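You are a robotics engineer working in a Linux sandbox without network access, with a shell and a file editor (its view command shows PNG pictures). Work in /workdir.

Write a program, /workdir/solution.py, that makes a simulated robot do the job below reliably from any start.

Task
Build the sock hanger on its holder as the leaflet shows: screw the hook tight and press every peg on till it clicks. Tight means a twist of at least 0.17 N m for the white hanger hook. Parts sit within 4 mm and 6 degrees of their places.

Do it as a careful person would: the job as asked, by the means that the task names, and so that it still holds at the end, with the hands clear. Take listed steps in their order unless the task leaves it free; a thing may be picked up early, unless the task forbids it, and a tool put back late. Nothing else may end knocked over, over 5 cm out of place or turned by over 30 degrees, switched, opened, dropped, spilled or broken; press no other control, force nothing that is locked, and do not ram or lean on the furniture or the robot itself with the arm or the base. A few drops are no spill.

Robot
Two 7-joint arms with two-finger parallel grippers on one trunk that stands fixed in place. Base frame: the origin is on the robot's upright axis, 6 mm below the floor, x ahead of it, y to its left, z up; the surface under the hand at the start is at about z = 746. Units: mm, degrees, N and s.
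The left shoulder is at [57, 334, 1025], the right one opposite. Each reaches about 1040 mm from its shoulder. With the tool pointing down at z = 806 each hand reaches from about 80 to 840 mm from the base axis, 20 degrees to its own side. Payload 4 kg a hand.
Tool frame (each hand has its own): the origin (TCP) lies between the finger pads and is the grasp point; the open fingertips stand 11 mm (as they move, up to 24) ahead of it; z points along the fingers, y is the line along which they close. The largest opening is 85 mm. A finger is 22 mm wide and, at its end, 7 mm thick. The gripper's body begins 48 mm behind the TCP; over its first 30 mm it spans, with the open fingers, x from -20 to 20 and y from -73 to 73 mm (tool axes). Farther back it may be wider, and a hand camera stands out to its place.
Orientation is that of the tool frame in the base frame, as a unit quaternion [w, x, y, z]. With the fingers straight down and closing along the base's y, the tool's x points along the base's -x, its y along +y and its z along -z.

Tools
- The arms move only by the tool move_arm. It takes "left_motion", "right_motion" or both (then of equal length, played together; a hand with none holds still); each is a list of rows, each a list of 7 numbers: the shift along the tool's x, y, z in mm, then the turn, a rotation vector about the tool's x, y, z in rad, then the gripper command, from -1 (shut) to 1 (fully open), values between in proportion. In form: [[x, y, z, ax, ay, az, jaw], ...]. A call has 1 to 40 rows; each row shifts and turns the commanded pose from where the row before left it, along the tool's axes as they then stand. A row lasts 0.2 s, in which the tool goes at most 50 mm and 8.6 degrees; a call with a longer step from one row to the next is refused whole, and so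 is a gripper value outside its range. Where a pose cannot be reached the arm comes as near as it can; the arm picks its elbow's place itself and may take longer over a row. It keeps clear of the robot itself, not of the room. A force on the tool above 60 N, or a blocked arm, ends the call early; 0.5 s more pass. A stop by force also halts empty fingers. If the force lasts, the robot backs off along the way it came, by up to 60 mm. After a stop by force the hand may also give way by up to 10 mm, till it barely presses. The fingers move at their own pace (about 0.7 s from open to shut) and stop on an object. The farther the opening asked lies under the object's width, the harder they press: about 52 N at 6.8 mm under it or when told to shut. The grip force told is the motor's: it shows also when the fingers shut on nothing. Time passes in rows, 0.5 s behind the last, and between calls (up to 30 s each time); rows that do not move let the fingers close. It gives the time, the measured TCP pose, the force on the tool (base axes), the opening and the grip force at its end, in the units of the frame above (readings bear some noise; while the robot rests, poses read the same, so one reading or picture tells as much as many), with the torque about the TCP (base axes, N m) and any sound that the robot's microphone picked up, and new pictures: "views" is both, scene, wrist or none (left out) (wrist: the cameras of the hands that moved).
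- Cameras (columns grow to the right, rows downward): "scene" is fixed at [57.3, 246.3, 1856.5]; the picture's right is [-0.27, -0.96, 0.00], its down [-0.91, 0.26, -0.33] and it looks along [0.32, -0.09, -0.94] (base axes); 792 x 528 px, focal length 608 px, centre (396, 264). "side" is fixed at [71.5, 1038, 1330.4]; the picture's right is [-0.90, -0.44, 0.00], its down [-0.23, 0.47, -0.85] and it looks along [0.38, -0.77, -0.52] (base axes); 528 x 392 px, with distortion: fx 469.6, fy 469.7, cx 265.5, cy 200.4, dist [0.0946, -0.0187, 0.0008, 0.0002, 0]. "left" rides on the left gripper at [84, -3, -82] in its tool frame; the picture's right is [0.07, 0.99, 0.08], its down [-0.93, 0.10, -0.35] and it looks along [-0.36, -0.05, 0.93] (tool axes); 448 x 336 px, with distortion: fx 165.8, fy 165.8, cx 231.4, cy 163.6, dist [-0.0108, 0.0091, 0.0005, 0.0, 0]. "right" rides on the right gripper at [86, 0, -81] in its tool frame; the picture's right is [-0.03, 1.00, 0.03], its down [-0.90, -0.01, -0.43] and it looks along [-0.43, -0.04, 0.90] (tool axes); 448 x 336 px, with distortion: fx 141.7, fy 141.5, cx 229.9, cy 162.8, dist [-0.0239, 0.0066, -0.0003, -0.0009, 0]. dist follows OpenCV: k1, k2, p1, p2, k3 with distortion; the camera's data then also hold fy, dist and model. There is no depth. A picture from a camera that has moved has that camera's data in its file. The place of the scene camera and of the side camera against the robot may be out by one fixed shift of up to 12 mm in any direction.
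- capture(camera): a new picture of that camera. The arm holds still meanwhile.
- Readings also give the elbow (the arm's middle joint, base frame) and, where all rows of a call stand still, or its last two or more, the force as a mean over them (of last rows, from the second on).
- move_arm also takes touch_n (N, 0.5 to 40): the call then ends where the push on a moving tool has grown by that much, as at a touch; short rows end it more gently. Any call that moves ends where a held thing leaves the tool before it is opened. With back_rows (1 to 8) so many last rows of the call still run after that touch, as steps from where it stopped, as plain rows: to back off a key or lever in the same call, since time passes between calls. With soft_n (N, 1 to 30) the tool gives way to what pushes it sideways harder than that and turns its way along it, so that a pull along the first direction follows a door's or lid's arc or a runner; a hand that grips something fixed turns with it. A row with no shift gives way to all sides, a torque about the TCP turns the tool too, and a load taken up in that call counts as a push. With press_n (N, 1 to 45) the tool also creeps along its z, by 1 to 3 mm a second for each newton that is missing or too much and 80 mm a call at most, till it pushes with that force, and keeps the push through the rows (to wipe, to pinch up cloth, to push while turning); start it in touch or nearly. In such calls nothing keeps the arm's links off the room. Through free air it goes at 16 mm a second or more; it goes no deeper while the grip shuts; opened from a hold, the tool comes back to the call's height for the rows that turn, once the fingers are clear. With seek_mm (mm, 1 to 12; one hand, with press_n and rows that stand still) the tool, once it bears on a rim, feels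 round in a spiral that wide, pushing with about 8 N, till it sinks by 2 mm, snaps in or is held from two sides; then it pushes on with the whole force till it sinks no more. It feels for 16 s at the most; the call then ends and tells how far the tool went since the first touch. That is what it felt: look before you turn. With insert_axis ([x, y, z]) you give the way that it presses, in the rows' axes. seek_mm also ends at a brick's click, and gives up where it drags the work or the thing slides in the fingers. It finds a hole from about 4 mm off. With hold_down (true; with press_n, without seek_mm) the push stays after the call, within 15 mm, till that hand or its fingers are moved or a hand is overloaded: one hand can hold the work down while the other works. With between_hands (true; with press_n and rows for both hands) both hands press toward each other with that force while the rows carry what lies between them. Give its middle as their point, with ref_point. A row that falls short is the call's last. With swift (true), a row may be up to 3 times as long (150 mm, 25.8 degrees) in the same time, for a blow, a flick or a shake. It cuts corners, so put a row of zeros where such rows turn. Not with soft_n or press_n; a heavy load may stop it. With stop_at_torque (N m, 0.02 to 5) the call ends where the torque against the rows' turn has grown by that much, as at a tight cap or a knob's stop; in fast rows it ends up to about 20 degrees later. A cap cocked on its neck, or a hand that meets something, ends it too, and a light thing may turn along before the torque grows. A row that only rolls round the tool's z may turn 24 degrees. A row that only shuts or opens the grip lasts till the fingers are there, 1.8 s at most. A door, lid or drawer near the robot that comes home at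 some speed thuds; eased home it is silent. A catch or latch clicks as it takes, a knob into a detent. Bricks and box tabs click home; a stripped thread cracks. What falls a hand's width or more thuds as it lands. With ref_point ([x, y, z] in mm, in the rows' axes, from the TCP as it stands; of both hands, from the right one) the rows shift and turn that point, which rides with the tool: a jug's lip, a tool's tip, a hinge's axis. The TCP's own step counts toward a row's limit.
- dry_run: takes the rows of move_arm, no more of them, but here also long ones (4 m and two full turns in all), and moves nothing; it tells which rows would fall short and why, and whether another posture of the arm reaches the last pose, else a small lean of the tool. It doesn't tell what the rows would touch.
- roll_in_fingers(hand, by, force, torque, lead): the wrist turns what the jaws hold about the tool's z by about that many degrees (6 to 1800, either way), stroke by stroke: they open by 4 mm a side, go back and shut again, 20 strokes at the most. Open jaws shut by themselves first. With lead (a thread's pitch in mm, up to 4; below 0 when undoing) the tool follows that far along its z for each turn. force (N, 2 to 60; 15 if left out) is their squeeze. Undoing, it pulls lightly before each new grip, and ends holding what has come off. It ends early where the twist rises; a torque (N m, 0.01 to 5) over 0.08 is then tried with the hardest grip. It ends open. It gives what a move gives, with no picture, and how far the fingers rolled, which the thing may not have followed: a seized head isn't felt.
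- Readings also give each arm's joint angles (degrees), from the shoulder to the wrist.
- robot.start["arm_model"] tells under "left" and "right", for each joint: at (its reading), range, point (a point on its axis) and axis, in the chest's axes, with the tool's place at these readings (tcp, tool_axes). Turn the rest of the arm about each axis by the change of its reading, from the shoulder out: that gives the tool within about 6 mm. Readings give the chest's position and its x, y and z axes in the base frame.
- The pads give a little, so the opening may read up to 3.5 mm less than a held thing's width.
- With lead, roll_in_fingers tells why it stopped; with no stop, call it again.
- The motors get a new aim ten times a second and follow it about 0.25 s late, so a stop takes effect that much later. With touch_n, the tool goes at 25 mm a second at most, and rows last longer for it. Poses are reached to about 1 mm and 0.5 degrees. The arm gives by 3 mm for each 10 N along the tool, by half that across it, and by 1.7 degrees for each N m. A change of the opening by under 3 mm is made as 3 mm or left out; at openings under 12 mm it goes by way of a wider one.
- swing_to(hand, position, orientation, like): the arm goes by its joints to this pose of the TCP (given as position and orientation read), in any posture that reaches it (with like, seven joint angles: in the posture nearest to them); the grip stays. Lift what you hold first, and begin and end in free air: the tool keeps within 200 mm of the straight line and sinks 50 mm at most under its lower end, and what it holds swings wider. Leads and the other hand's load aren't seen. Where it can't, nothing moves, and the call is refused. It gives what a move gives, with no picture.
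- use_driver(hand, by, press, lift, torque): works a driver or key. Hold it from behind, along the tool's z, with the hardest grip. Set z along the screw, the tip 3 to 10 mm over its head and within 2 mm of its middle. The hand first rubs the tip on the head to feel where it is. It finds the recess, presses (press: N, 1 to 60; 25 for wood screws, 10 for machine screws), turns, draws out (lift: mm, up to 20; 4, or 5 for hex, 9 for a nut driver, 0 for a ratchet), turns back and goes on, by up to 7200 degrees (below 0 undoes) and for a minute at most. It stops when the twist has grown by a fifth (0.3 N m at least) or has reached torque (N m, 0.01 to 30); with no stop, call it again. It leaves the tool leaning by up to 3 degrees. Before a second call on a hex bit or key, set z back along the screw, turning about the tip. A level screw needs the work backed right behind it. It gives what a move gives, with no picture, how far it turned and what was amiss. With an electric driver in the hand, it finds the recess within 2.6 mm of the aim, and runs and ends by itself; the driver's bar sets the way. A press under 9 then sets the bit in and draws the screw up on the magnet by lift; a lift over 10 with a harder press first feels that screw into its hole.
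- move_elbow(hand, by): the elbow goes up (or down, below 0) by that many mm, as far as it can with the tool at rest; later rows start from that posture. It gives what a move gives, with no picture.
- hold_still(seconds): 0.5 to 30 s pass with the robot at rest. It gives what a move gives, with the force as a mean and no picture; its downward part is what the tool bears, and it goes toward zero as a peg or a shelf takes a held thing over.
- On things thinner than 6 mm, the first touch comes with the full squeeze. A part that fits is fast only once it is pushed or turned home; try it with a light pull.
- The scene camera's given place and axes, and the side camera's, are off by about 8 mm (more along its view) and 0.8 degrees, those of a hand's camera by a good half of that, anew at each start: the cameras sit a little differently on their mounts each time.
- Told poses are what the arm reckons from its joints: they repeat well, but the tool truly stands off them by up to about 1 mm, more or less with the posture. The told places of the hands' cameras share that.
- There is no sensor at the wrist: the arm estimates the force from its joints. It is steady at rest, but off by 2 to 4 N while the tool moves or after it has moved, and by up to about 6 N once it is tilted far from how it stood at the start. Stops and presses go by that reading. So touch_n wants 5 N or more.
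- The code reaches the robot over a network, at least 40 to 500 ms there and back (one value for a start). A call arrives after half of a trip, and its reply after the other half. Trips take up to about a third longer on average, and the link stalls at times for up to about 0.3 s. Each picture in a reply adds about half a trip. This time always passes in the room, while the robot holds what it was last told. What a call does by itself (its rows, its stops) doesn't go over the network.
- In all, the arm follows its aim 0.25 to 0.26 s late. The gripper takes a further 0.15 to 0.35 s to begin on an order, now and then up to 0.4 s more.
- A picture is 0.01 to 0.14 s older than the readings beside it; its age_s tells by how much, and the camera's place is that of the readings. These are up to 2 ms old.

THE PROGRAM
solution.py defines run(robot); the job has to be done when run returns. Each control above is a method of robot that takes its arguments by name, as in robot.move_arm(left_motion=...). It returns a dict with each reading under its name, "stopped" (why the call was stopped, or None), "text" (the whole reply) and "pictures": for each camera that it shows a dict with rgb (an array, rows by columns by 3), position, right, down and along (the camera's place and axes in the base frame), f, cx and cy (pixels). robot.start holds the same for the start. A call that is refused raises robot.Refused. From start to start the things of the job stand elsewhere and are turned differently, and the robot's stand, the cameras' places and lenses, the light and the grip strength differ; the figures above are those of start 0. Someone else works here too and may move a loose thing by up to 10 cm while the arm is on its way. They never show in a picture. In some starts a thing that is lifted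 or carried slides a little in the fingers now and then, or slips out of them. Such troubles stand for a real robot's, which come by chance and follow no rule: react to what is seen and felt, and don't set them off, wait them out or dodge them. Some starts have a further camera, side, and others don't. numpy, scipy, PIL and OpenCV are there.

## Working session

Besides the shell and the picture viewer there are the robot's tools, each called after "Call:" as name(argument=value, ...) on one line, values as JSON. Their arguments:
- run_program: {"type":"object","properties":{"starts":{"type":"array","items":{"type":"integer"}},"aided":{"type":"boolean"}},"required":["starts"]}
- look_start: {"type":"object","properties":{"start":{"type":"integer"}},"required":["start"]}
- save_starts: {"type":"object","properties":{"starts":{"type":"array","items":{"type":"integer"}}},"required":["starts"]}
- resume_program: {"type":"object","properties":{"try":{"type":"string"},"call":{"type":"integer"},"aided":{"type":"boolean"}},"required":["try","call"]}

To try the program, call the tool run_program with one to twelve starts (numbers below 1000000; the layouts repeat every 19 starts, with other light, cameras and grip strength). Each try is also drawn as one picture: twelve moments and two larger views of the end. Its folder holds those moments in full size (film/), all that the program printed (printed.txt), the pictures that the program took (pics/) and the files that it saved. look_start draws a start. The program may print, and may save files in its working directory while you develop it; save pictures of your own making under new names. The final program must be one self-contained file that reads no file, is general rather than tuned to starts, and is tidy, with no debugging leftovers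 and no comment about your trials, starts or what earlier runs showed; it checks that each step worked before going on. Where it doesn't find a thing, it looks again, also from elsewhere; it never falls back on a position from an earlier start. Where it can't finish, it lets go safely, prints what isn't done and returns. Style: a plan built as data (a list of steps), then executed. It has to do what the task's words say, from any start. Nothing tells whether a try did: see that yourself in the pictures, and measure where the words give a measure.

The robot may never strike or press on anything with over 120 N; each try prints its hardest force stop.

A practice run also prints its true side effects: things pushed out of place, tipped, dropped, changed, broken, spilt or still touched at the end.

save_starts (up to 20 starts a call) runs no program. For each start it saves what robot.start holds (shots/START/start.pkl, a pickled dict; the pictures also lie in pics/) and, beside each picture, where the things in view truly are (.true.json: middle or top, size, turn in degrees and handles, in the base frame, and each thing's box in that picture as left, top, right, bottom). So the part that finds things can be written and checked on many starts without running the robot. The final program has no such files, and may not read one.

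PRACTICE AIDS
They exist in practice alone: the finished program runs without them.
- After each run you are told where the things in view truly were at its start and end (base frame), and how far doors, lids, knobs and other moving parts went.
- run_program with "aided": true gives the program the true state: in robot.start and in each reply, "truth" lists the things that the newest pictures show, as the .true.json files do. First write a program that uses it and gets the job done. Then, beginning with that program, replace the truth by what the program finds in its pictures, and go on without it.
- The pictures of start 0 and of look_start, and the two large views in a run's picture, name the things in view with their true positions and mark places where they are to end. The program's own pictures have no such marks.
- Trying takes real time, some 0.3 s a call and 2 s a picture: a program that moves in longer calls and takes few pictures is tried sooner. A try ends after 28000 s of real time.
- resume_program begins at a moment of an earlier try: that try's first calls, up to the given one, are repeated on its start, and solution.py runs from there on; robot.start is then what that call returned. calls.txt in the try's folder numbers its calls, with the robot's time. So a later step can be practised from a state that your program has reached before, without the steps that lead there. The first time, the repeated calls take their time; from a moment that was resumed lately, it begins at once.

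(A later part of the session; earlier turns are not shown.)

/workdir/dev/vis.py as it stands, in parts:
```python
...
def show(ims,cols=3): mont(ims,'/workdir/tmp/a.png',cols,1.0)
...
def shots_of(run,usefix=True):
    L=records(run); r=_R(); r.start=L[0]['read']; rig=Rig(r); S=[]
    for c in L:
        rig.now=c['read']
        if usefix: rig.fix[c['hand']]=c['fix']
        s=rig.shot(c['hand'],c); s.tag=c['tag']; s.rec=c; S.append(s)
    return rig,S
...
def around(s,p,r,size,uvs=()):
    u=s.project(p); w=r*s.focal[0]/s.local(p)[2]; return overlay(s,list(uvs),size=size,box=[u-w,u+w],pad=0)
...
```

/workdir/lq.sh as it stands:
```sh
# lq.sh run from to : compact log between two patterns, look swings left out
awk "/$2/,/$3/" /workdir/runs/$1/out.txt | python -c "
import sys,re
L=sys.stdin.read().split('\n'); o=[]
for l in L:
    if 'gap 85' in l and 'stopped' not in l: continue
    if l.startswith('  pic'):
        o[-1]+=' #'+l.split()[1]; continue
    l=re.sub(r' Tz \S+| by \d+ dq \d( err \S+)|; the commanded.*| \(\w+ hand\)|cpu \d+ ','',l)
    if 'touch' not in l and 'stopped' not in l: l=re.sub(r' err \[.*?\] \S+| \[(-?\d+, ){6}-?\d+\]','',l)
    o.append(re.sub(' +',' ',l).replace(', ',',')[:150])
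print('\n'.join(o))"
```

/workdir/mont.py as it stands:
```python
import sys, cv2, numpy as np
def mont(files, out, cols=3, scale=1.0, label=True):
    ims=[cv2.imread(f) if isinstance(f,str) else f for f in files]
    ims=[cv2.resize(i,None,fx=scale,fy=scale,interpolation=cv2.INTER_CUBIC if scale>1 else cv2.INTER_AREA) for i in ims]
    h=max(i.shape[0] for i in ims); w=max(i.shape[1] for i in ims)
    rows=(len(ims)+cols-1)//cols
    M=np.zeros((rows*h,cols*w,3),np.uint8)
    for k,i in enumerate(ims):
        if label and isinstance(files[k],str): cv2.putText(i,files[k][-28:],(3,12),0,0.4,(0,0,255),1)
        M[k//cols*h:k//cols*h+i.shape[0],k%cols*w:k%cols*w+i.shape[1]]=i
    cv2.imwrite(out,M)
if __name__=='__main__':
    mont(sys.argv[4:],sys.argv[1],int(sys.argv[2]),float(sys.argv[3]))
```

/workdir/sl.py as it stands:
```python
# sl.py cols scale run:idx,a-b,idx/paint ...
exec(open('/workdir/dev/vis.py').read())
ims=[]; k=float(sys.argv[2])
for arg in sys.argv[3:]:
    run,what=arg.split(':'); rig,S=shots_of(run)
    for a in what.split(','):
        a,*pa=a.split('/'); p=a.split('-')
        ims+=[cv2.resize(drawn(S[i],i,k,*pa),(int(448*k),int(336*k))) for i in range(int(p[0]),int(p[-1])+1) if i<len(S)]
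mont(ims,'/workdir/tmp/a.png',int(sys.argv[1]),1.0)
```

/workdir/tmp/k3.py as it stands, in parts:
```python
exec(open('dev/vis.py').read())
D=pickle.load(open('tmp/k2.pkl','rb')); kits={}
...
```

```bash
cd /workdir && sh lq.sh 037_start122 'outer peg 6 0' 'ZZZ' | grep -v "move\|swing" | cut -c1-170 | head -50; grep -n "Could\|STEP.* [1-9] cpu" runs/037_start122/out.txt | cut -c1-130 | head -40; ls runs/037_start122
```

```text
STEP press on outer peg 6 0 call 1061
 > choose right at [569.7,-225.8,784.7] to [470.2,-76.4,853.9] arm tilt 0 w 19
 > confirm true[-204.6,-50.6,27.8] 86 t1 [-0.3,0.4,-0.0,0.0,-0.0,-0.2] q0.07
Could not press on outer peg 6 yet: the peg or a thing near it is not where it was seen
STEP press on outer peg 6 1 call 1066
 > search_round [569.9,-226.3,784.7] [] peg true[301.7,-7.0,-106.6] -174 t0 False
 > choose SHOVE
 > search_round [505.4,-346.0,759.5] [('peg','yellow',1)] peg true[1.4,0.9,-0.2] 9 t1 True #162 #163 #164 #165
 > take_stock [('peg','yellow',1)]
 > take_stock [('peg','yellow',1)]
 > search_round [454.7,-267.8,754.0] [('peg','yellow',1)] peg true[1.4,0.9,-0.2] 9 t1 True
 > search_round [484.9,205.2,859.0] [('peg','yellow',1)] peg true[1.4,0.9,-0.2] 9 t1 True
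Could not press on outer peg 6 yet: not found: 1 peg
STEP press on outer peg 6 2 call 1139 #177 #178 #179 #180
 > take_stock [('peg','yellow',1)]
 > take_stock [('peg','yellow',1)]
 > search_round [457.8,-266.1,756.2] [('peg','yellow',1)] peg true[1.4,0.9,-0.2] 9 t1 True
 > search_round [546.8,-245.4,799.0] [] peg true[-102.2,62.6,-207.4] -65 t0 False
 > choose right at [445.3,-263.3,750.4] to [400.8,-5.3,1020.7] holder tilt 90 w 17
Could not press on outer peg 6 yet: the peg did not come out
STEP press on outer peg 6 3 call 1179 #191 #192 #193
 > search_round [445.3,-263.3,750.4] [('peg','yellow',1)] peg true[1.4,0.9,-0.2] 9 t1 True #194 #195 #196 #197
 > take_stock [('peg','yellow',1)] #198 #199 #200 #201
 > take_stock [('peg','yellow',1)] #202 #203 #204
 > search_round [459.5,-260.6,754.7] [('peg','yellow',1)] peg true[1.4,0.9,-0.2] 9 t1 True
Could not press on outer peg 6 yet: not found: 1 peg
STEP press on outer peg 6 4 call 1214 #205 #206 #207 #208
 > take_stock [('peg','yellow',1)] #209 #210 #211 #212
 > take_stock [('peg','yellow',1)] #213 #214 #215
 > search_round [455.1,-265.6,753.7] [('peg','yellow',1)] peg true[1.4,0.9,-0.2] 9 t1 True #216 #217 #218 #219
 > search_round [483.6,205.5,859.0] [('peg','yellow',1)] peg true[1.4,0.9,-0.2] 9 t1 True
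Could not press on outer peg 6 yet: not found: 1 peg
STEP press on outer peg 6 5 call 1253 #220 #221 #222 #223
 > take_stock [('peg','yellow',1)] #224 #225 #226 #227
 > take_stock [('peg','yellow',1)] #228 #229 #230
 > search_round [459.0,-266.8,755.9] [('peg','yellow',1)] peg true[1.4,0.9,-0.2] 9 t1 True #231 #232 #233
 > search_round [547.1,-243.2,799.0] [] peg true[-92.5,-121.8,-189.0] 29 t0 False
 > choose right at [447.4,-266.5,747.5] to [396.2,-2.6,1020.7] holder tilt 82 w 17
Could not press on outer peg 6 yet: the peg did not come out
STEP press on outer peg 6 6 call 1293 #234 #235 #236
 > search_round [447.4,-266.5,747.5] [('peg','yellow',1)] peg true[1.4,0.9,-0.2] 9 t1 True #237 #238 #239 #240
 > take_stock [('peg','yellow',1)] #241 #242 #243 #244
 > take_stock [('peg','yellow',1)] #245 #246 #247
 > search_round [458.9,-259.4,755.0] [('peg','yellow',1)] peg true[1.4,0.9,-0.2] 9 t1 True
Could not press on outer peg 6 yet: not found: 1 peg
STEP press on outer peg 6 7 call 1329 #248 #249 #250 #251
 > take_stock [('peg','yellow',1)] #252 #253 #254 #255
 > take_stock [('peg','yellow',1)] #256 #257 #258
 > search_round [454.6,-267.5,753.6] [('peg','yellow',1)] peg true[1.4,0.9,-0.2] 9 t1 True #259 #260 #261 #262
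 > search_round [484.7,205.6,859.0] [('peg','yellow',1)] peg true[1.4,0.9,-0.2] 9 t1 True
466:Could not press on inner peg 1 yet: FORCED
468:STEP press on inner peg 1 1 cpu 61 call 360
619:Could not press on inner peg 3 yet: FORCED
621:STEP press on inner peg 3 1 cpu 96 call 487
761:Could not press on inner peg 5 yet: FORCED
763:STEP press on inner peg 5 1 cpu 118 call 602
1010:Could not press on outer peg 3 yet: FORCED
1012:STEP press on outer peg 3 1 cpu 133 call 791
1040:Could not press on outer peg 3 yet: the peg did not come out
1042:STEP press on outer peg 3 2 cpu 147 call 817
1090:Could not press on outer peg 3 yet: the right hand was stopped: stopped in row 7 (right hand): the arm was blocked (hand on s
1099:STEP press on outer peg 3 3 cpu 162 call 866
1231:Could not press on outer peg 5 yet: the peg or a thing near it is not where it was seen
1233:STEP press on outer peg 5 1 cpu 172 call 966
1353:Could not press on outer peg 6 yet: the peg or a thing near it is not where it was seen
1355:STEP press on outer peg 6 1 cpu 185 call 1066
1435:Could not press on outer peg 6 yet: not found: 1 peg
1437:STEP press on outer peg 6 2 cpu 219 call 1139
1482:Could not press on outer peg 6 yet: the peg did not come out
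1484:STEP press on outer peg 6 3 cpu 235 call 1179
1523:Could not press on outer peg 6 yet: not found: 1 peg
1525:STEP press on outer peg 6 4 cpu 243 call 1214
1568:Could not press on outer peg 6 yet: not found: 1 peg
1570:STEP press on outer peg 6 5 cpu 252 call 1253
1615:Could not press on outer peg 6 yet: the peg did not come out
1617:STEP press on outer peg 6 6 cpu 265 call 1293
1657:Could not press on outer peg 6 yet: not found: 1 peg
1659:STEP press on outer peg 6 7 cpu 275 call 1329
1702:Could not press on outer peg 6 yet: not found: 1 peg
calls.txt
film
film.png
log.pks
out.txt
pics
printed.txt
solution.py
```

```bash
cd /workdir && sh lq.sh 037_start122 'outer peg 3 0' 'outer peg 4' | cut -c1-170 | head -75; python sl.py 4 0.85 037_start122:138,139,152,153,154,177,179,191
```

```text
STEP press on outer peg 3 0 call 778
 > choose right at [539.9,-321.3,784.5] to [588.2,122.8,853.9] arm tilt 12 w 19
 1796 move r [391 14 925] F[0.2,0.4,-1.0] gap 29.9 
 1796-1804 swing l [ 400 522 1146] gap 29.6 
 1804-1817 swing r [ 543 -318 881] gap 29.9  #111
 > confirm true[1.0,0.1,0.5] 1 t0 [-0.2,-0.4,-0.0,-0.0,0.0,-2.3] q0.54
 1820 move r [ 543 -318 836] err [0.3,0.7,-0.1] 0.1 F[-0.1,-1.1,2.1] gap 29.9 touch_n=9 
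 1822 move r [ 543 -317 836] F[-0.1,-1.2,2.4] gap 18.9 
 1826 move r [ 543 -317 936] err [-0.8,0.1,1.5] 0.0 F[0.2,-0.1,-0.4] gap 18.9 touch_n=10 
 1826-1827 swing r [ 547 -274 964] gap 18.9 
 1829 move r [ 547 -274 965] F[-0.4,-0.2,0.3] gap 44.9 heard: thud
 1830 move r [ 547 -274 964] F[-0.4,0.0,0.4] gap 44.9 
 1832 move r [ 547 -274 964] F[-0.5,-0.1,0.4] gap 0.0  #112
Could not press on outer peg 3 yet: FORCED
 1834 move r [ 547 -274 1009] F[0.0,0.8,-0.1] gap 0.0 
STEP press on outer peg 3 1 call 791 #113 #114
 1843 move l [ 400 522 1146] F[2.9,1.8,1.5] gap 84.8 
 1851-1858 swing l [ 588 -160 918] gap 84.8  #115
 1858-1862 swing l [ 514 -170 935] gap 84.8  #116
 1862-1868 swing l [ 417 -179 856] gap 84.8 
 1868-1873 swing l [ 420 -268 919] gap 84.8  #117
 1873-1876 swing l [ 452 -301 950] gap 84.8  #118
 > search_round [544.8,-278.0,829.0] [] peg true[5.7,-13.1,11.1] 159 t98 False
 > choose right at [589.9,-272.2,773.1] to [496.2,-2.6,1120.7] holder tilt 108 w 19
 1892 move r [ 400 -400 1146] F[0.2,0.1,-0.3] gap 29.9 
 1892-1897 swing l [ 630 214 1061] gap 84.8 
 1897-1903 swing l [ 400 522 1146] gap 84.8 
 1903-1911 swing r [ 603 -283 851] gap 29.9 
 1915 move r [ 579 -275 797] err [0.3,-0.3,-0.4] 0.4 F[0.7,-1.9,0.1] gap 29.9 touch_n=11 
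 1916 move r [ 579 -276 796] F[0.7,-1.9,0.2] gap 0.0 
 1919 move r [ 587 -283 839] err [-0.1,0.3,-0.0] 0.3 F[0.2,-0.6,-0.7] gap 0.0 touch_n=11 
 1920 move r [ 587 -283 839] F[0.3,-0.7,-0.9] gap 29.9 
 1921 move r [ 587 -283 839] F[0.2,-0.8,-1.1] gap 29.9 
Could not press on outer peg 3 yet: the peg did not come out
 1923 move r [ 587 -283 884] F[0.6,-0.6,-1.6] gap 29.9 
STEP press on outer peg 3 2 call 817
 1925 move r [ 587 -283 884] F[0.6,-0.7,-1.6] gap 84.8 
 1925-1941 swing r [ 622 -176 896] gap 84.8  #119
 1941-1945 swing r [ 512 -189 884] gap 84.8  #120
 1946 move r [ 512 -188 918] F[-0.6,0.3,-0.2] gap 84.8 
 1946-1953 swing r [ 390 -217 859] gap 84.8 
 1953-1960 swing r [ 494 -335 919] gap 84.8 
 1961 move r [ 494 -335 884] F[1.2,1.1,-1.1] gap 84.8  #121
 > search_round [589.9,-272.2,773.1] [] peg true[0.5,0.7,0.4] 1 t98 False
 > choose right at [589.7,-277.6,756.8] to [500.8,5.3,1120.7] holder tilt 125 w 17
 1974 move r [ 494 -334 884] F[1.2,0.9,-1.1] gap 28.4 
 1976 move r [ 494 -334 919] F[1.3,0.3,-0.9] gap 28.4 
 1976-1989 swing r [ 539 -282 918] gap 28.4 
 1990 move r [ 539 -282 848] F[1.3,1.2,-0.5] gap 28.4 
 1994 move r [ 571 -282 786] err [0.3,-0.3,-0.1] 0.4 F[0.3,-0.2,1.0] gap 28.4 touch_n=11 
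 1996 move r [ 571 -283 786] F[0.1,0.7,2.9] gap 13.9 
 1999 move r [ 555 -282 836] err [-0.4,0.1,0.1] 0.4 F[0.4,0.8,0.1] gap 13.9 touch_n=11 
 2001 move r [ 555 -282 1046] F[0.3,-0.4,-0.9] gap 13.9 
 2001-2006 swing r [391 -45 917] gap 13.9 
 2006-2009 swing(2,) r [400 21 994] gap 13.9 
 2009-2011 swing(1,) r [ 443 15 1046] gap 13.9 
 2011-2013 swing(1,) r [ 502 -26 1090] gap 13.9 
 2009-2013 swing(2,) r [ 502 -26 1090] gap 13.9 
 2006-2013 swing r [ 502 -26 1090] gap 13.9 
 2014 move r [ 502 -26 1055] F[4.4,-1.3,-3.0] gap 13.9 
 2014 move l [ 400 522 1146] F[2.9,-0.5,0.7] gap 84.8 
 2014-2019 swing l [ 400 94 1147] gap 84.8  #122
 2019-2023 swing l [ 323 55 1057] gap 84.8 
 2023-2028 swing l [ 363 -5 1147] gap 84.8  #123
 2028-2034 swing l [ 343 133 1021] gap 84.8 
 2034-2040 swing l [ 497 137 1147] gap 84.8  #124
 > choose left at [504.1,-1.0,1077.3] to [588.2,122.8,853.9] arm tilt 24 w 19
 2044 move l [ 497 138 1147] F[0.8,-0.3,-0.2] gap 29.9 
 2044-2049 swing l [ 400 522 1146] gap 29.9 
 2049-2054 swing l [ 496 -2 1208] gap 29.9 
 2054 move l [ 496 -2 1173] F[2.0,-0.2,2.2] gap 29.9  #125
 > confirm true[-0.1,0.7,2.7] -0 t3 [-0.0,-1.1,0.0,-0.1,0.1,0.5] q0.72
 2057 move l [ 495 -2 1128] err [0.4,-0.1,0.2] 0.4 F[1.8,0.2,2.7] gap 29.9 touch_n=9 
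 2059 move l [ 495 -2 1128] F[1.7,1.3,3.0] gap 18.9 
 2060 move r [ 502 -26 1055] F[3.2,-1.6,-4.6] gap 35.5 
```

View /workdir/tmp/a.png

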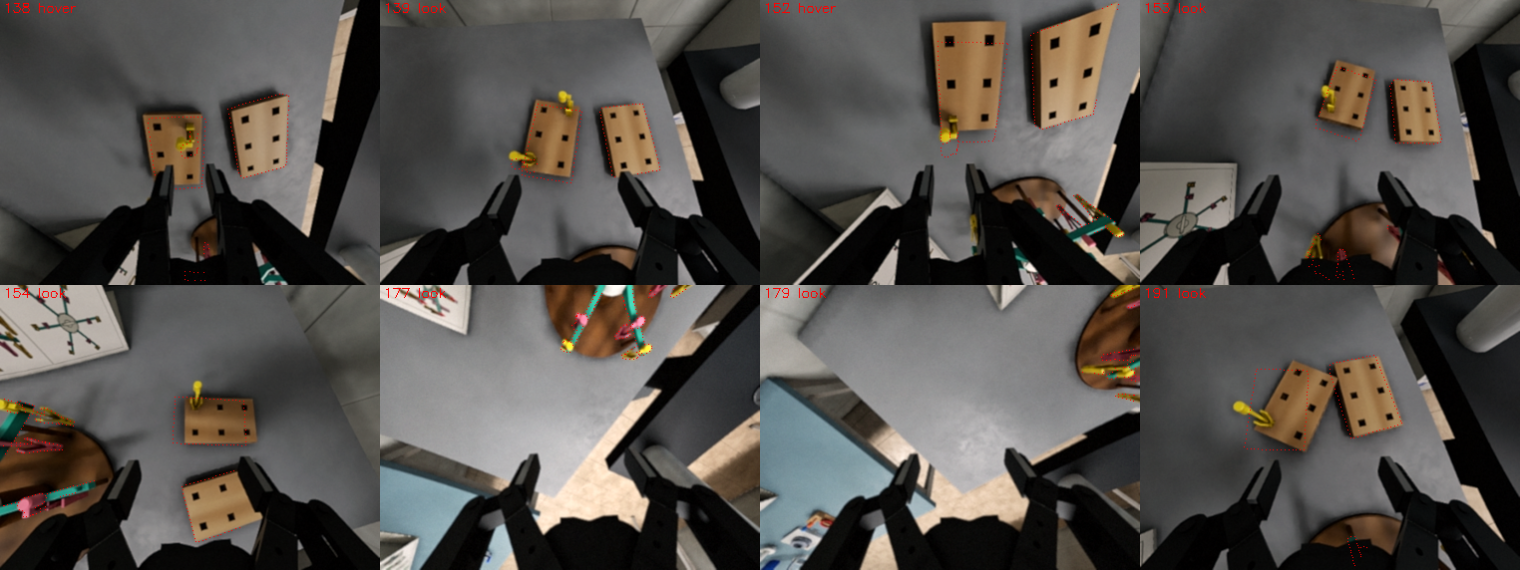

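```bash
cd /workdir && sh lq.sh 037_start122 'outer peg 3 0' 'outer peg 4' | cut -c1-230 | sed -n '76,96p'; echo; grep -n "Could" runs/037_start129/out.txt | cut -c1-150; sh lq.sh 037_start129 'inner peg 4 0' 'ZZZ' | grep -v "swing" | cut -c1-170 | head -90
```

```text
 2062 move r [ 498 -95 1006] err [-1.3,26.5,31.9] 2.3 F[4.7,-2.0,-4.6] gap 35.5 stopped in row 7: the arm was b
Could not press on outer peg 3 yet: the right hand was stopped: stopped in row 7: the arm was blocked (hand on something outside)
 2063 move l [ 495 -2 1128] err [0.1,0.4,0.2] 0.1 F[1.7,0.1,1.3] gap 18.9 touch_n=10 
 2063-2068 swing r [ 400 -400 1146] gap 35.5 
 2068-2070 swing l [495 399 934] gap 18.9 
 2083 move l [495 399 829] err [-1.6,-1.3,1.0] 0.3 F[1.2,0.2,3.3] gap 18.9 touch_n=6 stopped in row 14: the force on 
 > lower False [-2.2,0.1,-3.9,0.3,-0.1,-0.0]
 2084 move l [494 397 830] F[1.3,0.2,2.9] gap 29.6 
 2086 move l [494 397 875] F[1.2,-0.1,2.4] gap 29.6 
 2088 move l [494 398 920] F[1.1,-0.3,1.4] gap 29.6 
STEP press on outer peg 3 3 call 866
 2089 move l [494 398 920] F[1.1,-0.3,1.4] gap 84.8 
 2089-2102 swing l [525 513 885] gap 84.8  #126
 2102-2106 swing l [400 457 885] gap 84.8  #127
 2106-2114 swing l [258 338 834] gap 84.8 
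 2114-2121 swing l [429 316 885] gap 84.8  #128
 2121-2125 swing l [566 314 885] gap 84.8  #129
 > search_round [498.6,403.9,779.3] [] peg true[0.3,0.5,0.3] -2 t0 False
 > choose left at [498.2,406.4,780.7] to [588.2,122.8,853.9] arm tilt 0 w 19
 2131 move l [565 314 885] F[2.2,1.3,1.8] gap 29.9 
 2131-2137 swing l [497 408 878] gap 29.9  #130

510:Could not press on inner peg 4 yet: FORCED
537:Could not press on inner peg 4 yet: the peg has left the fingers
554:Could not press on inner peg 4 yet: no hand can get at the loose peg
615:Could not press on inner peg 4 yet: no hand can get at the loose peg
633:Could not press on inner peg 4 yet: no hand can get at the loose peg
654:Could not press on inner peg 4 yet: no hand can get at the loose peg
714:Could not press on inner peg 4 yet: no hand can get at the loose peg
733:Could not press on inner peg 4 yet: no hand can get at the loose peg
STEP press on inner peg 4 0 call 370
 > choose right at [322.2,-205.1,795.9] to [504.3,19.3,870.6] arm tilt 0 w 20
 913 move r [426 73 925] F[-3.1,-1.3,-2.6] gap 31.3 
 914 move r [ 426 73 1029] F[-3.0,-1.3,-1.9] gap 31.3 
 923 move r [ 324 -205 895] F[-2.8,-1.8,-1.8] gap 31.3  #61
 > confirm true[0.1,-0.5,-0.9] -0 t0 [-0.4,0.2,-0.0,0.1,0.0,-0.0] q0.93
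 926 move r [ 324 -204 850] err [0.2,0.7,-0.2] 0.1 F[-3.8,0.1,-1.1] gap 31.3 touch_n=9 
 927 move r [ 324 -204 850] F[-3.8,0.2,-1.0] gap 20.4 
 932 move r [ 324 -204 950] err [-0.3,-0.5,1.3] 0.0 F[-2.3,-0.4,-1.0] gap 20.4 touch_n=10 
 933 move r [ 324 -204 986] F[-2.7,-0.8,-2.3] gap 20.4 
 939 move r [505 16 980] F[-1.7,0.8,-1.5] gap 20.4 
 940 move r [505 16 980] F[-1.3,0.8,-1.5] gap 45.2 
 942 move r [505 16 980] F[-1.5,0.8,-1.7] gap 45.2 
 943 move r [505 16 980] F[-1.5,0.9,-1.4] gap 0.0  #62
Could not press on inner peg 4 yet: FORCED
 945 move r [ 505 16 1025] F[-3.0,-0.8,-3.2] gap 0.0 
STEP press on inner peg 4 1 call 386
 946 move l [ 400 442 1146] F[-0.9,2.1,-1.3] gap 84.8 
 962 move l [ 451 110 1015] F[-0.5,-1.1,-1.6] gap 84.8 
 976 move l [336 13 944] F[-0.4,2.4,-1.2] gap 84.8  #65
 978 move l [ 336 13 1014] F[0.2,1.6,-2.8] gap 84.8 
 > search_round [507.1,14.2,836.7] [] peg true[1.4,-0.4,1.1] -8 t3 False
 > choose left at [509.3,15.7,825.9] to [504.3,19.3,870.6] arm tilt 12 w 20
 988 move l [ 454 -75 1010] F[0.0,0.6,-2.4] gap 31.6 
 991 move l [510 13 925] F[0.9,2.6,-0.4] gap 31.6  #67
 > confirm true[0.6,-1.4,1.2] -7 t3 [-0.8,1.1,-0.0,1.3,0.1,-0.4] q0.41
 994 move l [509 13 880] err [0.0,0.1,-0.4] 0.3 F[0.7,3.1,-1.4] gap 31.6 touch_n=9 
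 995 move l [509 13 879] F[0.7,2.8,0.3] gap 20.7 
 1001 move l [505 10 980] err [0.4,-0.4,-42.3] 0.3 F[-1.0,3.5,-0.3] gap 0.0 touch_n=10 stopped in row 27: the held thin heard: thud
Could not press on inner peg 4 yet: the peg has left the fingers
 1003 move l [506 10 982] F[0.6,1.6,-1.4] gap 0.0 
STEP press on inner peg 4 2 call 408 #68 #69 #70 #71
 > search_round [508.4,16.7,825.9] [] peg true[-2.4,2.9,12.7] -24 t86 False
 > choose SHOVE
Could not press on inner peg 4 yet: no hand can get at the loose peg
STEP press on inner peg 4 3 call 421 #72 #73 #74 #75
 > search_round [454.0,2.5,773.7] [('peg','yellow',1)] hook true[0.7,0.1,0.0] -174 t0 True #76 #77 #78 #79
 > take_stock [('peg','yellow',1)] #80 #81 #82 #83
 > take_stock [('peg','yellow',1)] #84 #85 #86 #87
 > search_round [461.3,-4.5,768.2] [] peg true[-0.7,-10.0,13.2] 100 t86 False
 > choose SHOVE
Could not press on inner peg 4 yet: no hand can get at the loose peg
STEP press on inner peg 4 4 call 475 #88 #89 #90 #91
 > search_round [465.9,0.2,779.3] [] peg true[5.0,-26.1,11.2] -2 t86 False
 > choose SHOVE
Could not press on inner peg 4 yet: no hand can get at the loose peg
STEP press on inner peg 4 5 call 489 #92 #93 #94 #95
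 > search_round [452.2,16.8,780.8] [] peg true[34.0,8.6,1.9] -109 t86 False
 > choose SHOVE
Could not press on inner peg 4 yet: no hand can get at the loose peg
STEP press on inner peg 4 6 call 506 #96 #97 #98 #99
 > search_round [436.2,19.8,766.9] [('peg','yellow',1)] hook true[0.7,0.1,0.0] -174 t0 True #100 #101 #102 #103
 > take_stock [('peg','yellow',1)] #104 #105 #106 #107
 > take_stock [('peg','yellow',1)] #108 #109 #110 #111
 > search_round [461.7,-5.5,768.0] [] peg true[-0.2,-10.4,13.1] 100 t86 False
 > choose SHOVE
Could not press on inner peg 4 yet: no hand can get at the loose peg
STEP press on inner peg 4 7 call 559 #112 #113 #114 #115
 > search_round [466.0,0.2,779.4] [] peg true[4.3,-27.2,10.2] -0 t86 False
 > choose SHOVE
Could not press on inner peg 4 yet: no hand can get at the loose peg
Not done: press on inner peg 4; press on inner peg 5; press on inner peg 6; square the hanger for the outer pegs; press on outer peg 1; press on outer
```

```bash
cd /workdir && cat > tmp/k5.py <<'E'
exec(open('dev/vis.py').read())
ims=[]
rig,S=shots_of('037_start129')
for i in (63,64,65,67):
    m=around(S[i],np.array([507,14,850.]),45,380); cv2.putText(m,f'{i}',(3,12),0,0.45,(0,0,255),1); ims.append(m)
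for i in (68,69,70,71,88,89,90,91):
    m=around(S[i],np.array([459,-7,766.]),75,380); cv2.putText(m,f'{i}',(3,12),0,0.45,(0,0,255),1); ims.append(m)
show(ims,4)
E
OMP_NUM_THREADS=1 python tmp/k5.py
```

```text
(no output)
```

View /workdir/tmp/a.png

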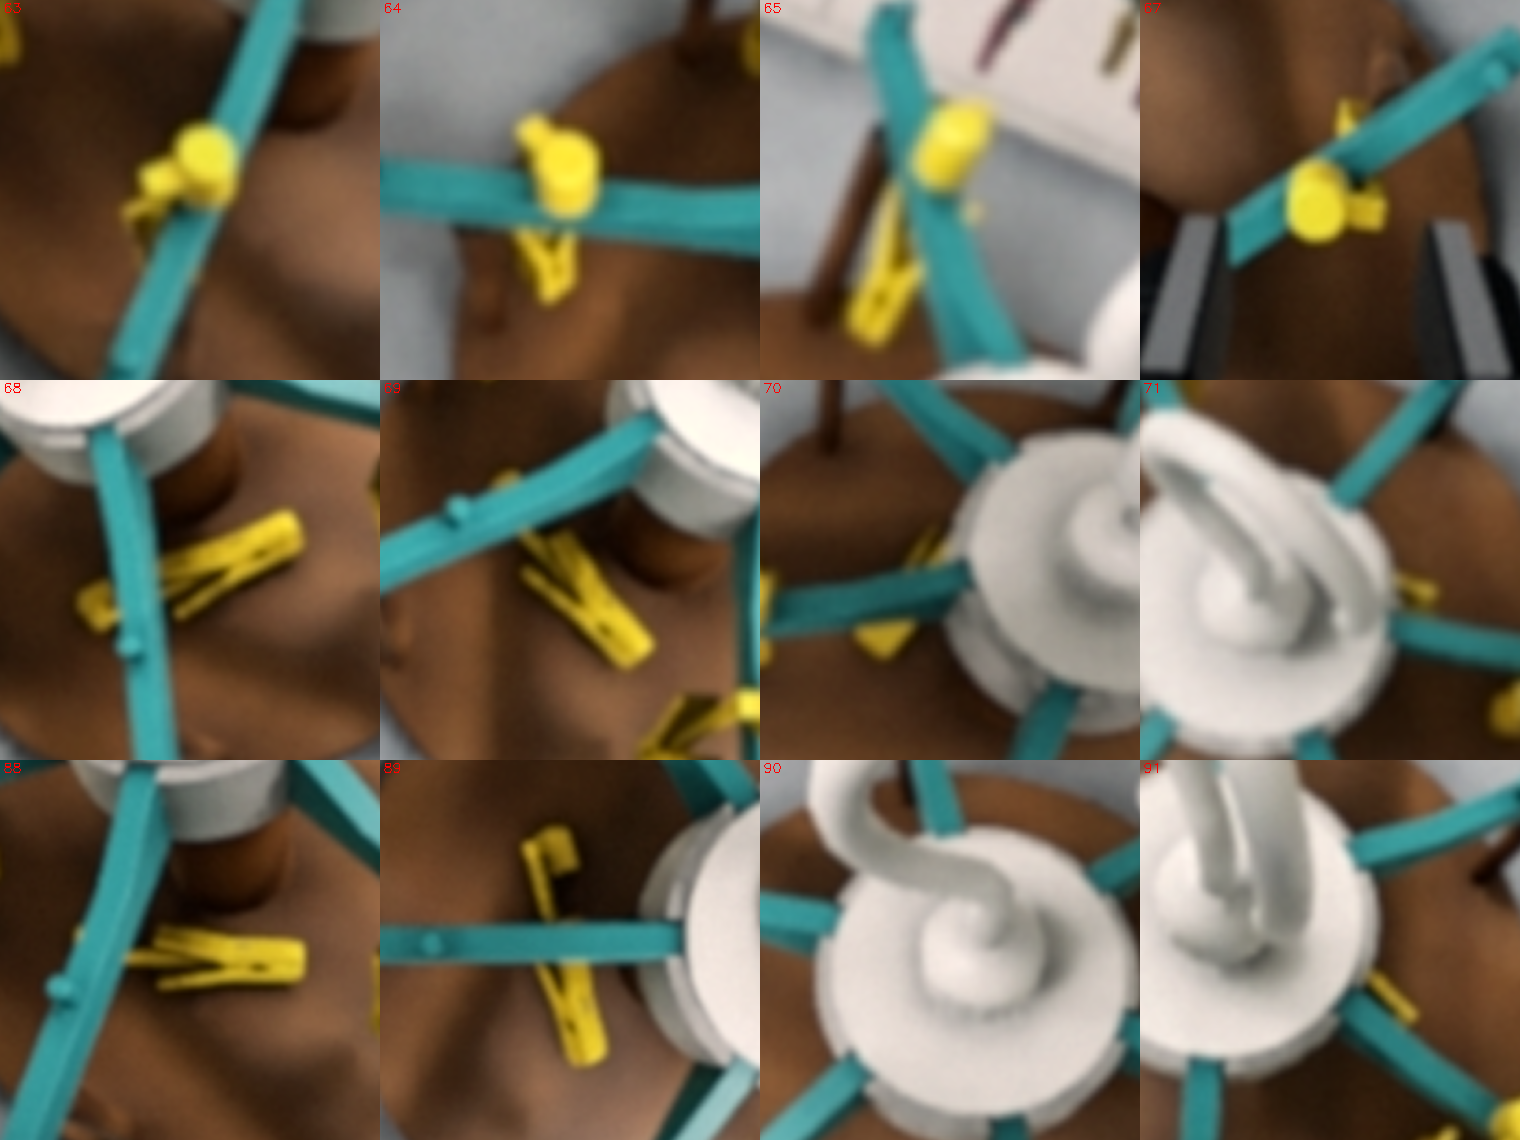

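```bash
cd /workdir && cat src/20_kin.py src/75_move.py; grep -n "blocked" runs/03[4-7]*/out.txt | cut -c1-170 | head
```

```text
# ---------------------------------------------------------------- the arm's joints

def spin(axis, degrees):
    """Rotation matrices about one axis for many angles."""
    k = np.cross(np.eye(3), axis)
    a = np.radians(degrees)[:, None, None]
    return np.eye(3) + np.sin(a) * k + (1 - np.cos(a)) * (k @ k)


def links(tools, joints):
    """For rows of tool poses and joint places: points along the arm, the last two in the gripper's body and camera."""
    ends = [joints[:, 1], joints[:, 3], joints[:, 5], (tools @ [0, 0, -95, 1])[:, :3]]
    along = [a + share * (b - a) for a, b in zip(ends, ends[1:]) for share in (0.25, 0.5, 0.75, 1)]
    return np.stack(along + [(tools @ [65, 0, -100, 1])[:, :3]], 1)


def spacing(own, other):
    """How near each row of links comes to the other arm's."""
    return np.linalg.norm(own[:, :, None] - other, axis=3).min((1, 2), initial=1e3)


NO_LINKS, ARM_ROOM, REARMOST = np.empty((0, 3)), 155.0, -40.0


class Kinematics:
    """One arm as shoulder, elbow and wrist; the elbow's swivel is the free choice."""

    SWIVELS = np.arange(-60.0, 61.0, 10.0)

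    def __init__(self, model, chest):
        self.axes = unit(np.array(model["axis"]) @ chest[:3, :3].T)
        self.points = apply(chest, model["point"])
        self.tool = chest @ frame(model["tcp"], np.array(model["tool_axes"]).T)
        self.low, self.high = np.array(model["range"]).T
        tools, points, axes = self.forward(-np.array([model["at"]]))
        self.tool, self.points, self.axes = tools[0], points[0], axes[0]
        self.signs = np.sign(self.axes.sum(1))
        self.shoulder = np.r_[self.points[0, :2], self.points[1, 2]]
        self.upper, self.fore = np.diff(self.points[[1, 3, 5], 2])
        self.hand = self.tool[2, 3] - self.points[5, 2]
        self.rightmost = -np.inf

    def forward(self, joints):
        """Tool poses, joint places and joint axes for rows of joint angles."""
        rot, at = np.tile(np.eye(3), (len(joints), 1, 1)), np.zeros((len(joints), 3))
        points, axes = [], []
        for axis, point, angles in zip(self.axes, self.points, np.transpose(joints)):
            points.append(rot @ point + at)
            axes.append(rot @ axis)
            rot = rot @ spin(axis, angles)
            at = points[-1] - rot @ point
        poses = np.tile(np.eye(4), (len(joints), 1, 1))
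        poses[:, :3, :3], poses[:, :3, 3] = rot, at
        return poses @ self.tool, np.stack(points, 1), np.stack(axes, 1)

    @lru_cache(maxsize=16)
    def links(self, posture):
        return links(*self.forward(np.array([posture]))[:2])[0]

    def _solve(self, wrists, axes):
        span = np.linalg.norm(wrists, axis=1)
        cos_bend = (span ** 2 - self.upper ** 2 - self.fore ** 2) / (2 * self.upper * self.fore)
        bend = np.arccos(np.clip(cos_bend, -1, 1))
        lean = np.arctan2(self.fore * np.sin(bend), self.upper + self.fore * np.cos(bend))[:, None]
        line = unit(wrists)
        side = unit(np.cross(Z, line))
        swivel = np.radians(self.SWIVELS)[:, None]
        upper = np.cos(lean) * line + np.sin(lean) * (np.cos(swivel) * np.cross(line, side) + np.sin(swivel) * side)
        back = np.where((upper[:, :2] * line[:, :2]).sum(1) < 0, -1.0, 1.0)
        q = np.zeros((len(wrists), 7))
        q[:, 0] = heading((back[:, None] * upper).T)
        q[:, 1] = back * np.degrees(np.arccos(np.clip(upper[:, 2], -1, 1)))
        rot = spin(Z, q[:, 0]) @ spin(Y, q[:, 1])
        q[:, 2] = heading(np.einsum("nji,nj->in", rot, wrists))
        q[:, 3] = np.degrees(bend)
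        rot = rot @ spin(Z, q[:, 2]) @ spin(Y, q[:, 3])
        rest = rot.transpose(0, 2, 1) @ axes @ self.tool[:3, :3].T
        over = np.where(rest[:, 0, 2] < -0.5 * np.abs(rest[:, 1, 2]), -1.0, 1.0)
        q[:, 4] = heading((over[:, None] * rest[:, :, 2]).T)
        q[:, 5] = over * np.degrees(np.arccos(np.clip(rest[:, 2, 2], -1, 1)))
        rest = (spin(Z, q[:, 4]) @ spin(Y, q[:, 5])).transpose(0, 2, 1) @ rest
        q[:, 6] = heading(rest[:, :, 0].T)
        return q * self.signs

    def postures(self, pose, beside=NO_LINKS):
        """Joint angles for each swivel, and how awkward each is beside the other arm's links (inf: out of reach)."""
        wrist = pose[:3, 3] - self.hand * pose[:3, 2] - self.shoulder
        q = self._solve(np.tile(wrist, (len(self.SWIVELS), 1)), pose[:3, :3])
        tools, joints, _ = self.forward(q)
        q = self._solve(wrist + pose[:3, 3] - tools[:, :3, 3], pose[:3, :3])
        room, aside = np.minimum(q - self.low, self.high - q).min(1), spacing(links(tools, joints), beside) - ARM_ROOM
        cost = ((self.SWIVELS / 40) ** 2 + np.maximum(0, 14 - room) / 8 + np.maximum(0, 35 - q[:, 3]) / 8
                + np.maximum(0, 20 - np.abs(q[:, 5])) / 15 + np.maximum(0, 90 - aside) / 70)
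        possible = (room > 3) & (q[:, 3] > 16) & (aside > 0) & (joints[:, 3:, :2].min(1) > [REARMOST, self.rightmost]).all(1)
        return q, np.where(possible, cost, np.inf)

    def best(self, poses, beside=NO_LINKS):
        """The posture at the first pose from which all the poses are reached best, and its cost."""
        first, total = self.postures(poses[0], beside)
        before = first
        for pose in poses[1:]:
            if not np.isfinite(total).any():
                break
            q, cost = self.postures(pose, beside)
            total = np.maximum(total, np.where(np.abs(q - before)[:, 4:].max(1) < 110, cost, np.inf))
            before = q
        return first[np.argmin(total)], total.min()

    def nearest(self, pose, like):
        """The posture at a pose that is most like the given one, or None."""
        q, cost = self.postures(pose)
        unlike = np.abs(q - like).sum(1) + 1e-3 * cost
        return q[unlike.argmin()] if np.isfinite(unlike.min()) else None


# ---------------------------------------------------------------- moving clear of everything

AMPLE = 25.0


class Space:
    """What a hand has to keep clear of: clouds of points, the table, and the table's two ends."""

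    def __init__(self, clouds, table, ends):
        self.clouds, self.table, self.ends = clouds, table, ends
        self.lows, self.highs = (np.array([pick(cloud, 0) for cloud in clouds]) for pick in (np.min, np.max))

    def room(self, shape, pose, above=1.0):
        """The gap round a shape at a pose, up to AMPLE; it has to stay `above` the table."""
        corners = apply(pose, shape.corners)
        low, high = corners.min(0), corners.max(0)
        if low[2] < self.table + above or low[1] < self.ends[0] or high[1] > self.ends[1]:
            return -AMPLE
        near = np.flatnonzero(((self.highs > low - AMPLE) & (self.lows < high + AMPLE)).all(1))
        points = apply(inverse(pose), np.vstack([self.clouds[i] for i in near] + [np.empty((0, 3))]))
        points = points[((points > shape.corners.min(0) - AMPLE) & (points < shape.corners.max(0) + AMPLE)).all(1)]
        return min(shape.distance(points).min(), AMPLE) if len(points) else AMPLE

    def floor(self, place):
        """The level of whatever lies under a place."""
        points = np.vstack(self.clouds)
        return points[(np.linalg.norm((points - place)[:, :2], axis=1) < 6) & (points[:, 2] < place[2] + 3), 2].max(initial=self.table)

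    def room_for(self, riders, pose):
        """The gap round shapes that ride on a tool, each with its offset."""
        return min(self.room(shape, pose @ offset, -5) for shape, offset in riders)

    def leeway(self, riders, pose, way, most):
        """How far a tool and its riders can go one way."""
        return next((by - 8 for by in range(0, most + 1, 8) if self.room_for(riders, shift(*by * way) @ pose) < 2), most)

    def escape(self, pose, riders):
        """Poses by which a tool and its riders get back and up into the open; empty if no way is found."""
        def room(at):
            return self.room_for(riders, shift(*at) @ pose)

        steps = [step for step in itertools.product((-8, 0, 8), (-8, 0, 8), (0, 8)) if any(step)]
        queue, known, away = [(0.0, [(0, 0, 0)], room((0, 0, 0)))], {(0, 0, 0)}, Z - pose[:3, 2]
        while queue and len(known) < 500:
            _, path, before = heapq.heappop(queue)
            if all(room(path[-1] + rise * Z) > 12 for rise in range(0, 200, 20)):
                return [shift(*at) @ pose for at in path + [path[-1] + 30 * Z]]
            for at in {tuple(np.add(path[-1], step)) for step in steps} - known:
                known.add(at)
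                if (gap := room(at)) >= min(before, 3):
                    heapq.heappush(queue, (np.hypot(*at[:2]) / 4 - away @ at - 2 * min(gap, 12), path + [at], gap))
        return []


class Mover:
    """Takes the hands from place to place.

    `loads` holds, for each hand, a thing and its pose in the tool. While one hand works the other is parked, unless it
    has a load or is `leaning` on something.
    """

    def __init__(self, rig, bench):
        self.rig, self.bench = rig, bench
        self.loads, self.parked, self.leaning, self.trails = {}, set(), set(), {hand: [] for hand in HANDS}
        middle = bench.hub.pose[1, 3]
        self.ends = min(-490, middle - 600), max(490, middle + 750)
        rig.arms["right"].rightmost = self.ends[0] + 55
        self.parking = {}
        for hand, side in SIDE.items():
            pose = shift(400, side * max(400, side * middle + 460), bench.table + 400) @ FINGERS_DOWN
            self.parking[hand] = pose, rig.arms[hand].best([pose])[0]

    def is_busy(self, hand):
        return hand in self.loads or hand in self.leaning

    def best(self, hand, poses, alone=False):
        """The best posture for the poses beside the other arm, and its cost."""
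        other = OTHER[hand]
        posture = self.rig.joints(other) if self.is_busy(other) and not alone else self.parking[other][1]
        return self.rig.arms[hand].best(poses, self.rig.arms[other].links(tuple(posture)))

    def space(self, *without, hands=()):
        clouds = [apply(thing.pose, thing.shape.skin) for thing in self.bench.things if thing not in without]
        clouds += [apply(self.rig.pose(hand), gripper(round(self.rig.gap(hand))).skin) for hand in hands]
        return Space(clouds, self.bench.table, self.ends)

    def _is_free(self, hand, space, postures):
        """Whether the hand, its load and its arm stay clear while the joints go from posture to posture."""
        rig, other = self.rig, OTHER[hand]
        path = np.vstack([np.linspace(a, b, int(np.abs((b - a) * [3, 3, 3, 3, 2, 2, 1]).max() / 8) + 2)
                          for a, b in zip(postures, postures[1:])])
        poses, joints, _ = rig.arms[hand].forward(path)
        gaps = spacing(links(poses, joints), rig.arms[other].links(tuple(rig.joints(other))))
        if gaps.min() < min(ARM_ROOM, *gaps[[0, -1]]) - 3 or joints[1:, 3:, 1].min() < min(space.ends[0] + 45, joints[0, 3:, 1].min()):
            return False
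        shapes = [(gripper(round(rig.gap(hand))), np.eye(4))]
        if hand in self.loads:
            shapes.append((self.loads[hand][0].shape, self.loads[hand][1]))
        for shape, offset in shapes:
            least = min(AMPLE, *(space.room(shape, pose @ offset) for pose in poses[[0, -1]])) - 3
            if any(space.room(shape, pose @ offset, 12) < least for pose in poses[1:-1]):
                return False
        return True

    def _routes(self, hand, goal, posture):
        """Ways to the goal, the lowest first: a pose to rise to, and the postures to swing through from there."""
        arm, here, joints = self.rig.arms[hand], self.rig.aim[hand], self.rig.joints(hand)

        def lifted(pose, like):
            rises = [shift(z=rise) @ pose for rise in np.arange(35, self.bench.table + 470 - pose[2, 3], 35)]
            return [(pose, like)] + [(up, q) for up in rises if (q := arm.nearest(up, like)) is not None]

        pairs = sorted(itertools.product(lifted(here, joints), lifted(goal, posture)),
                       key=lambda pair: sum(pose[2, 3] ** 2 for pose, _ in pair))
        for (up, first), (_, last) in pairs:
            yield up, [first, last]
        for (up, first), (_, last) in pairs:
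            yield up, [first, np.r_[self.parking[hand][1][:6], (first[6] + last[6]) / 2], last]

    def _legs(self, hand, first, last):
        """Postures that split a swing into legs that are nearly straight."""
        places = self.rig.arms[hand].forward(np.linspace(first, last, 13))[0][:, :3, 3]
        bulge = np.linalg.norm(places - np.linspace(places[0], places[-1], 13), axis=1).max()
        if bulge < 140 and places[:, 2].min() > places[[0, -1], 2].min() - 30:
            return [last]
        return self._legs(hand, first, (first + last) / 2) + self._legs(hand, (first + last) / 2, last)

    def _free_route(self, hand, goal, posture):
        space = self.space(*self.loads.get(hand, ())[:1], hands=[OTHER[hand]])
        return next((route for route in self._routes(hand, goal, posture) if self._is_free(hand, space, route[1])), None)

    def travel(self, hand, goal, posture):
        """Take the hand to the goal; tells whether it got there."""
        rig, arm, route = self.rig, self.rig.arms[hand], self._free_route(hand, goal, posture)
        if route is None:
            return False
        self.parked.discard(hand)
        up, postures = route
        stopped = apart(up, rig.aim[hand])[0] > 1 and rig.move(hand, [up], rest=1)
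        if not stopped and apart(up, rig.pose(hand))[0] < 6:
            self.trails[hand].append((rig.pose(hand), rig.joints(hand)))
            with suppress(rig.robot.Refused):
                for leg in [leg for pair in zip(postures, postures[1:]) for leg in self._legs(hand, *pair)]:
                    stopped = stopped or rig.swing(hand, goal if leg is posture else arm.forward(leg[None])[0][0], leg)
                    self.trails[hand].append((rig.pose(hand), rig.joints(hand)))
                stopped = stopped or max(apart(rig.aim[hand], goal)) > 2 and rig.move(hand, [goal], rest=1)
        if stopped:
            raise Trouble(f"the {hand} hand was stopped: {stopped}")
        return max(apart(rig.pose(hand), goal)) < 6

    def go(self, hand, goal, posture):
        """Travel to a goal; if there is no way from where the hand has been looking round, it first goes back as it came."""
        trail = self.trails[hand]
        if not self.travel(hand, goal, posture):
            while trail:
                if stopped := self.rig.swing(hand, *trail.pop()):
                    raise Trouble(f"the {hand} hand was stopped: {stopped}")
            if not self.travel(hand, goal, posture):
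                raise Trouble(f"no free way for the {hand} hand")
        trail.clear()

    def approach(self, hand, *poses):
        """Go to the first pose, in a posture that suits the others too."""
        self.make_way(hand)
        posture, cost = self.best(hand, poses)
        if not np.isfinite(cost):
            raise Trouble(f"the place is out of the {hand} hand's reach")
        self.go(hand, poses[0], posture)

    def line(self, hand, *poses, **options):
        for path in (poses, poses[-1:], poses[-1:]):
            if stopped := self.rig.move(hand, list(path), **options):
                raise Trouble(f"the {hand} hand was stopped: {stopped}")
            if max(apart(self.rig.pose(hand), poses[-1])) < 1.8:
                return
            if np.linalg.norm(self.rig.force(hand)) > 14:
                raise Trouble(f"the {hand} hand meets something")
        if max(apart(self.rig.pose(hand), poses[-1])) > 6:
            raise Trouble(f"the {hand} hand fell short of its aim")

    def park(self, hand):
        if hand not in self.parked and not self.is_busy(hand):
            self.go(hand, *self.parking[hand])
            self.parked.add(hand)

    def make_way(self, hand):
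        """Park the other hand; if this one stands in its way, this one steps aside first."""
        other = OTHER[hand]
        if not self.parked and not self.is_busy(other) and self._free_route(other, *self.parking[other]) is None:
            self.go(hand, *self.parking[hand])
        self.park(other)

    def look(self, hand, target, distance, roll=0.0, lean=(0, 0, 0)):
        """A list of one picture of a place, the camera being rolled and leant about as asked; empty if out of reach."""
        eye = self.rig.mount(hand)[:3, 3]
        self.make_way(hand)
        outward, space = unit((target - self.rig.arms[hand].shoulder) * [1, 1, 0]), self.space(hands=[OTHER[hand]])
        for farther, extra in itertools.product((0, 50, 100), (0, 12, -12, 24, -24, 36, 48)):
            pose = turn(np.cross(Z, lean - extra * outward)) @ turn((heading(outward) + roll) * Z) @ FINGERS_DOWN
            pose[:3, 3] = target - apply(pose, eye + (distance + farther) * turn(-14 * Y)[:3, 2])
            posture, cost = self.best(hand, [pose])
            if cost < 2 and space.room(gripper(round(self.rig.gap(hand))), pose, AMPLE) >= AMPLE and self.travel(hand, pose, posture):
                return [self.rig.capture(hand)]
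        return []


runs/037_start122/out.txt:1090:Could not press on outer peg 3 yet: the right hand was stopped: stopped in row 7 (right hand): the arm was blocked (hand on something outsi
runs/037_start125/out.txt:229:  584-587 swing r [ 400 -400 1146] by 73 dq 44 err 186.0 gap 17.9 [-12, 5, 0, 83, 0, 92, 12] stopped (right hand): the arm was blocked; the 
runs/037_start125/out.txt:230:Could not fit arm 5 yet: the right hand was stopped: stopped (right hand): the arm was blocked; the commanded pose is now the measured one
```

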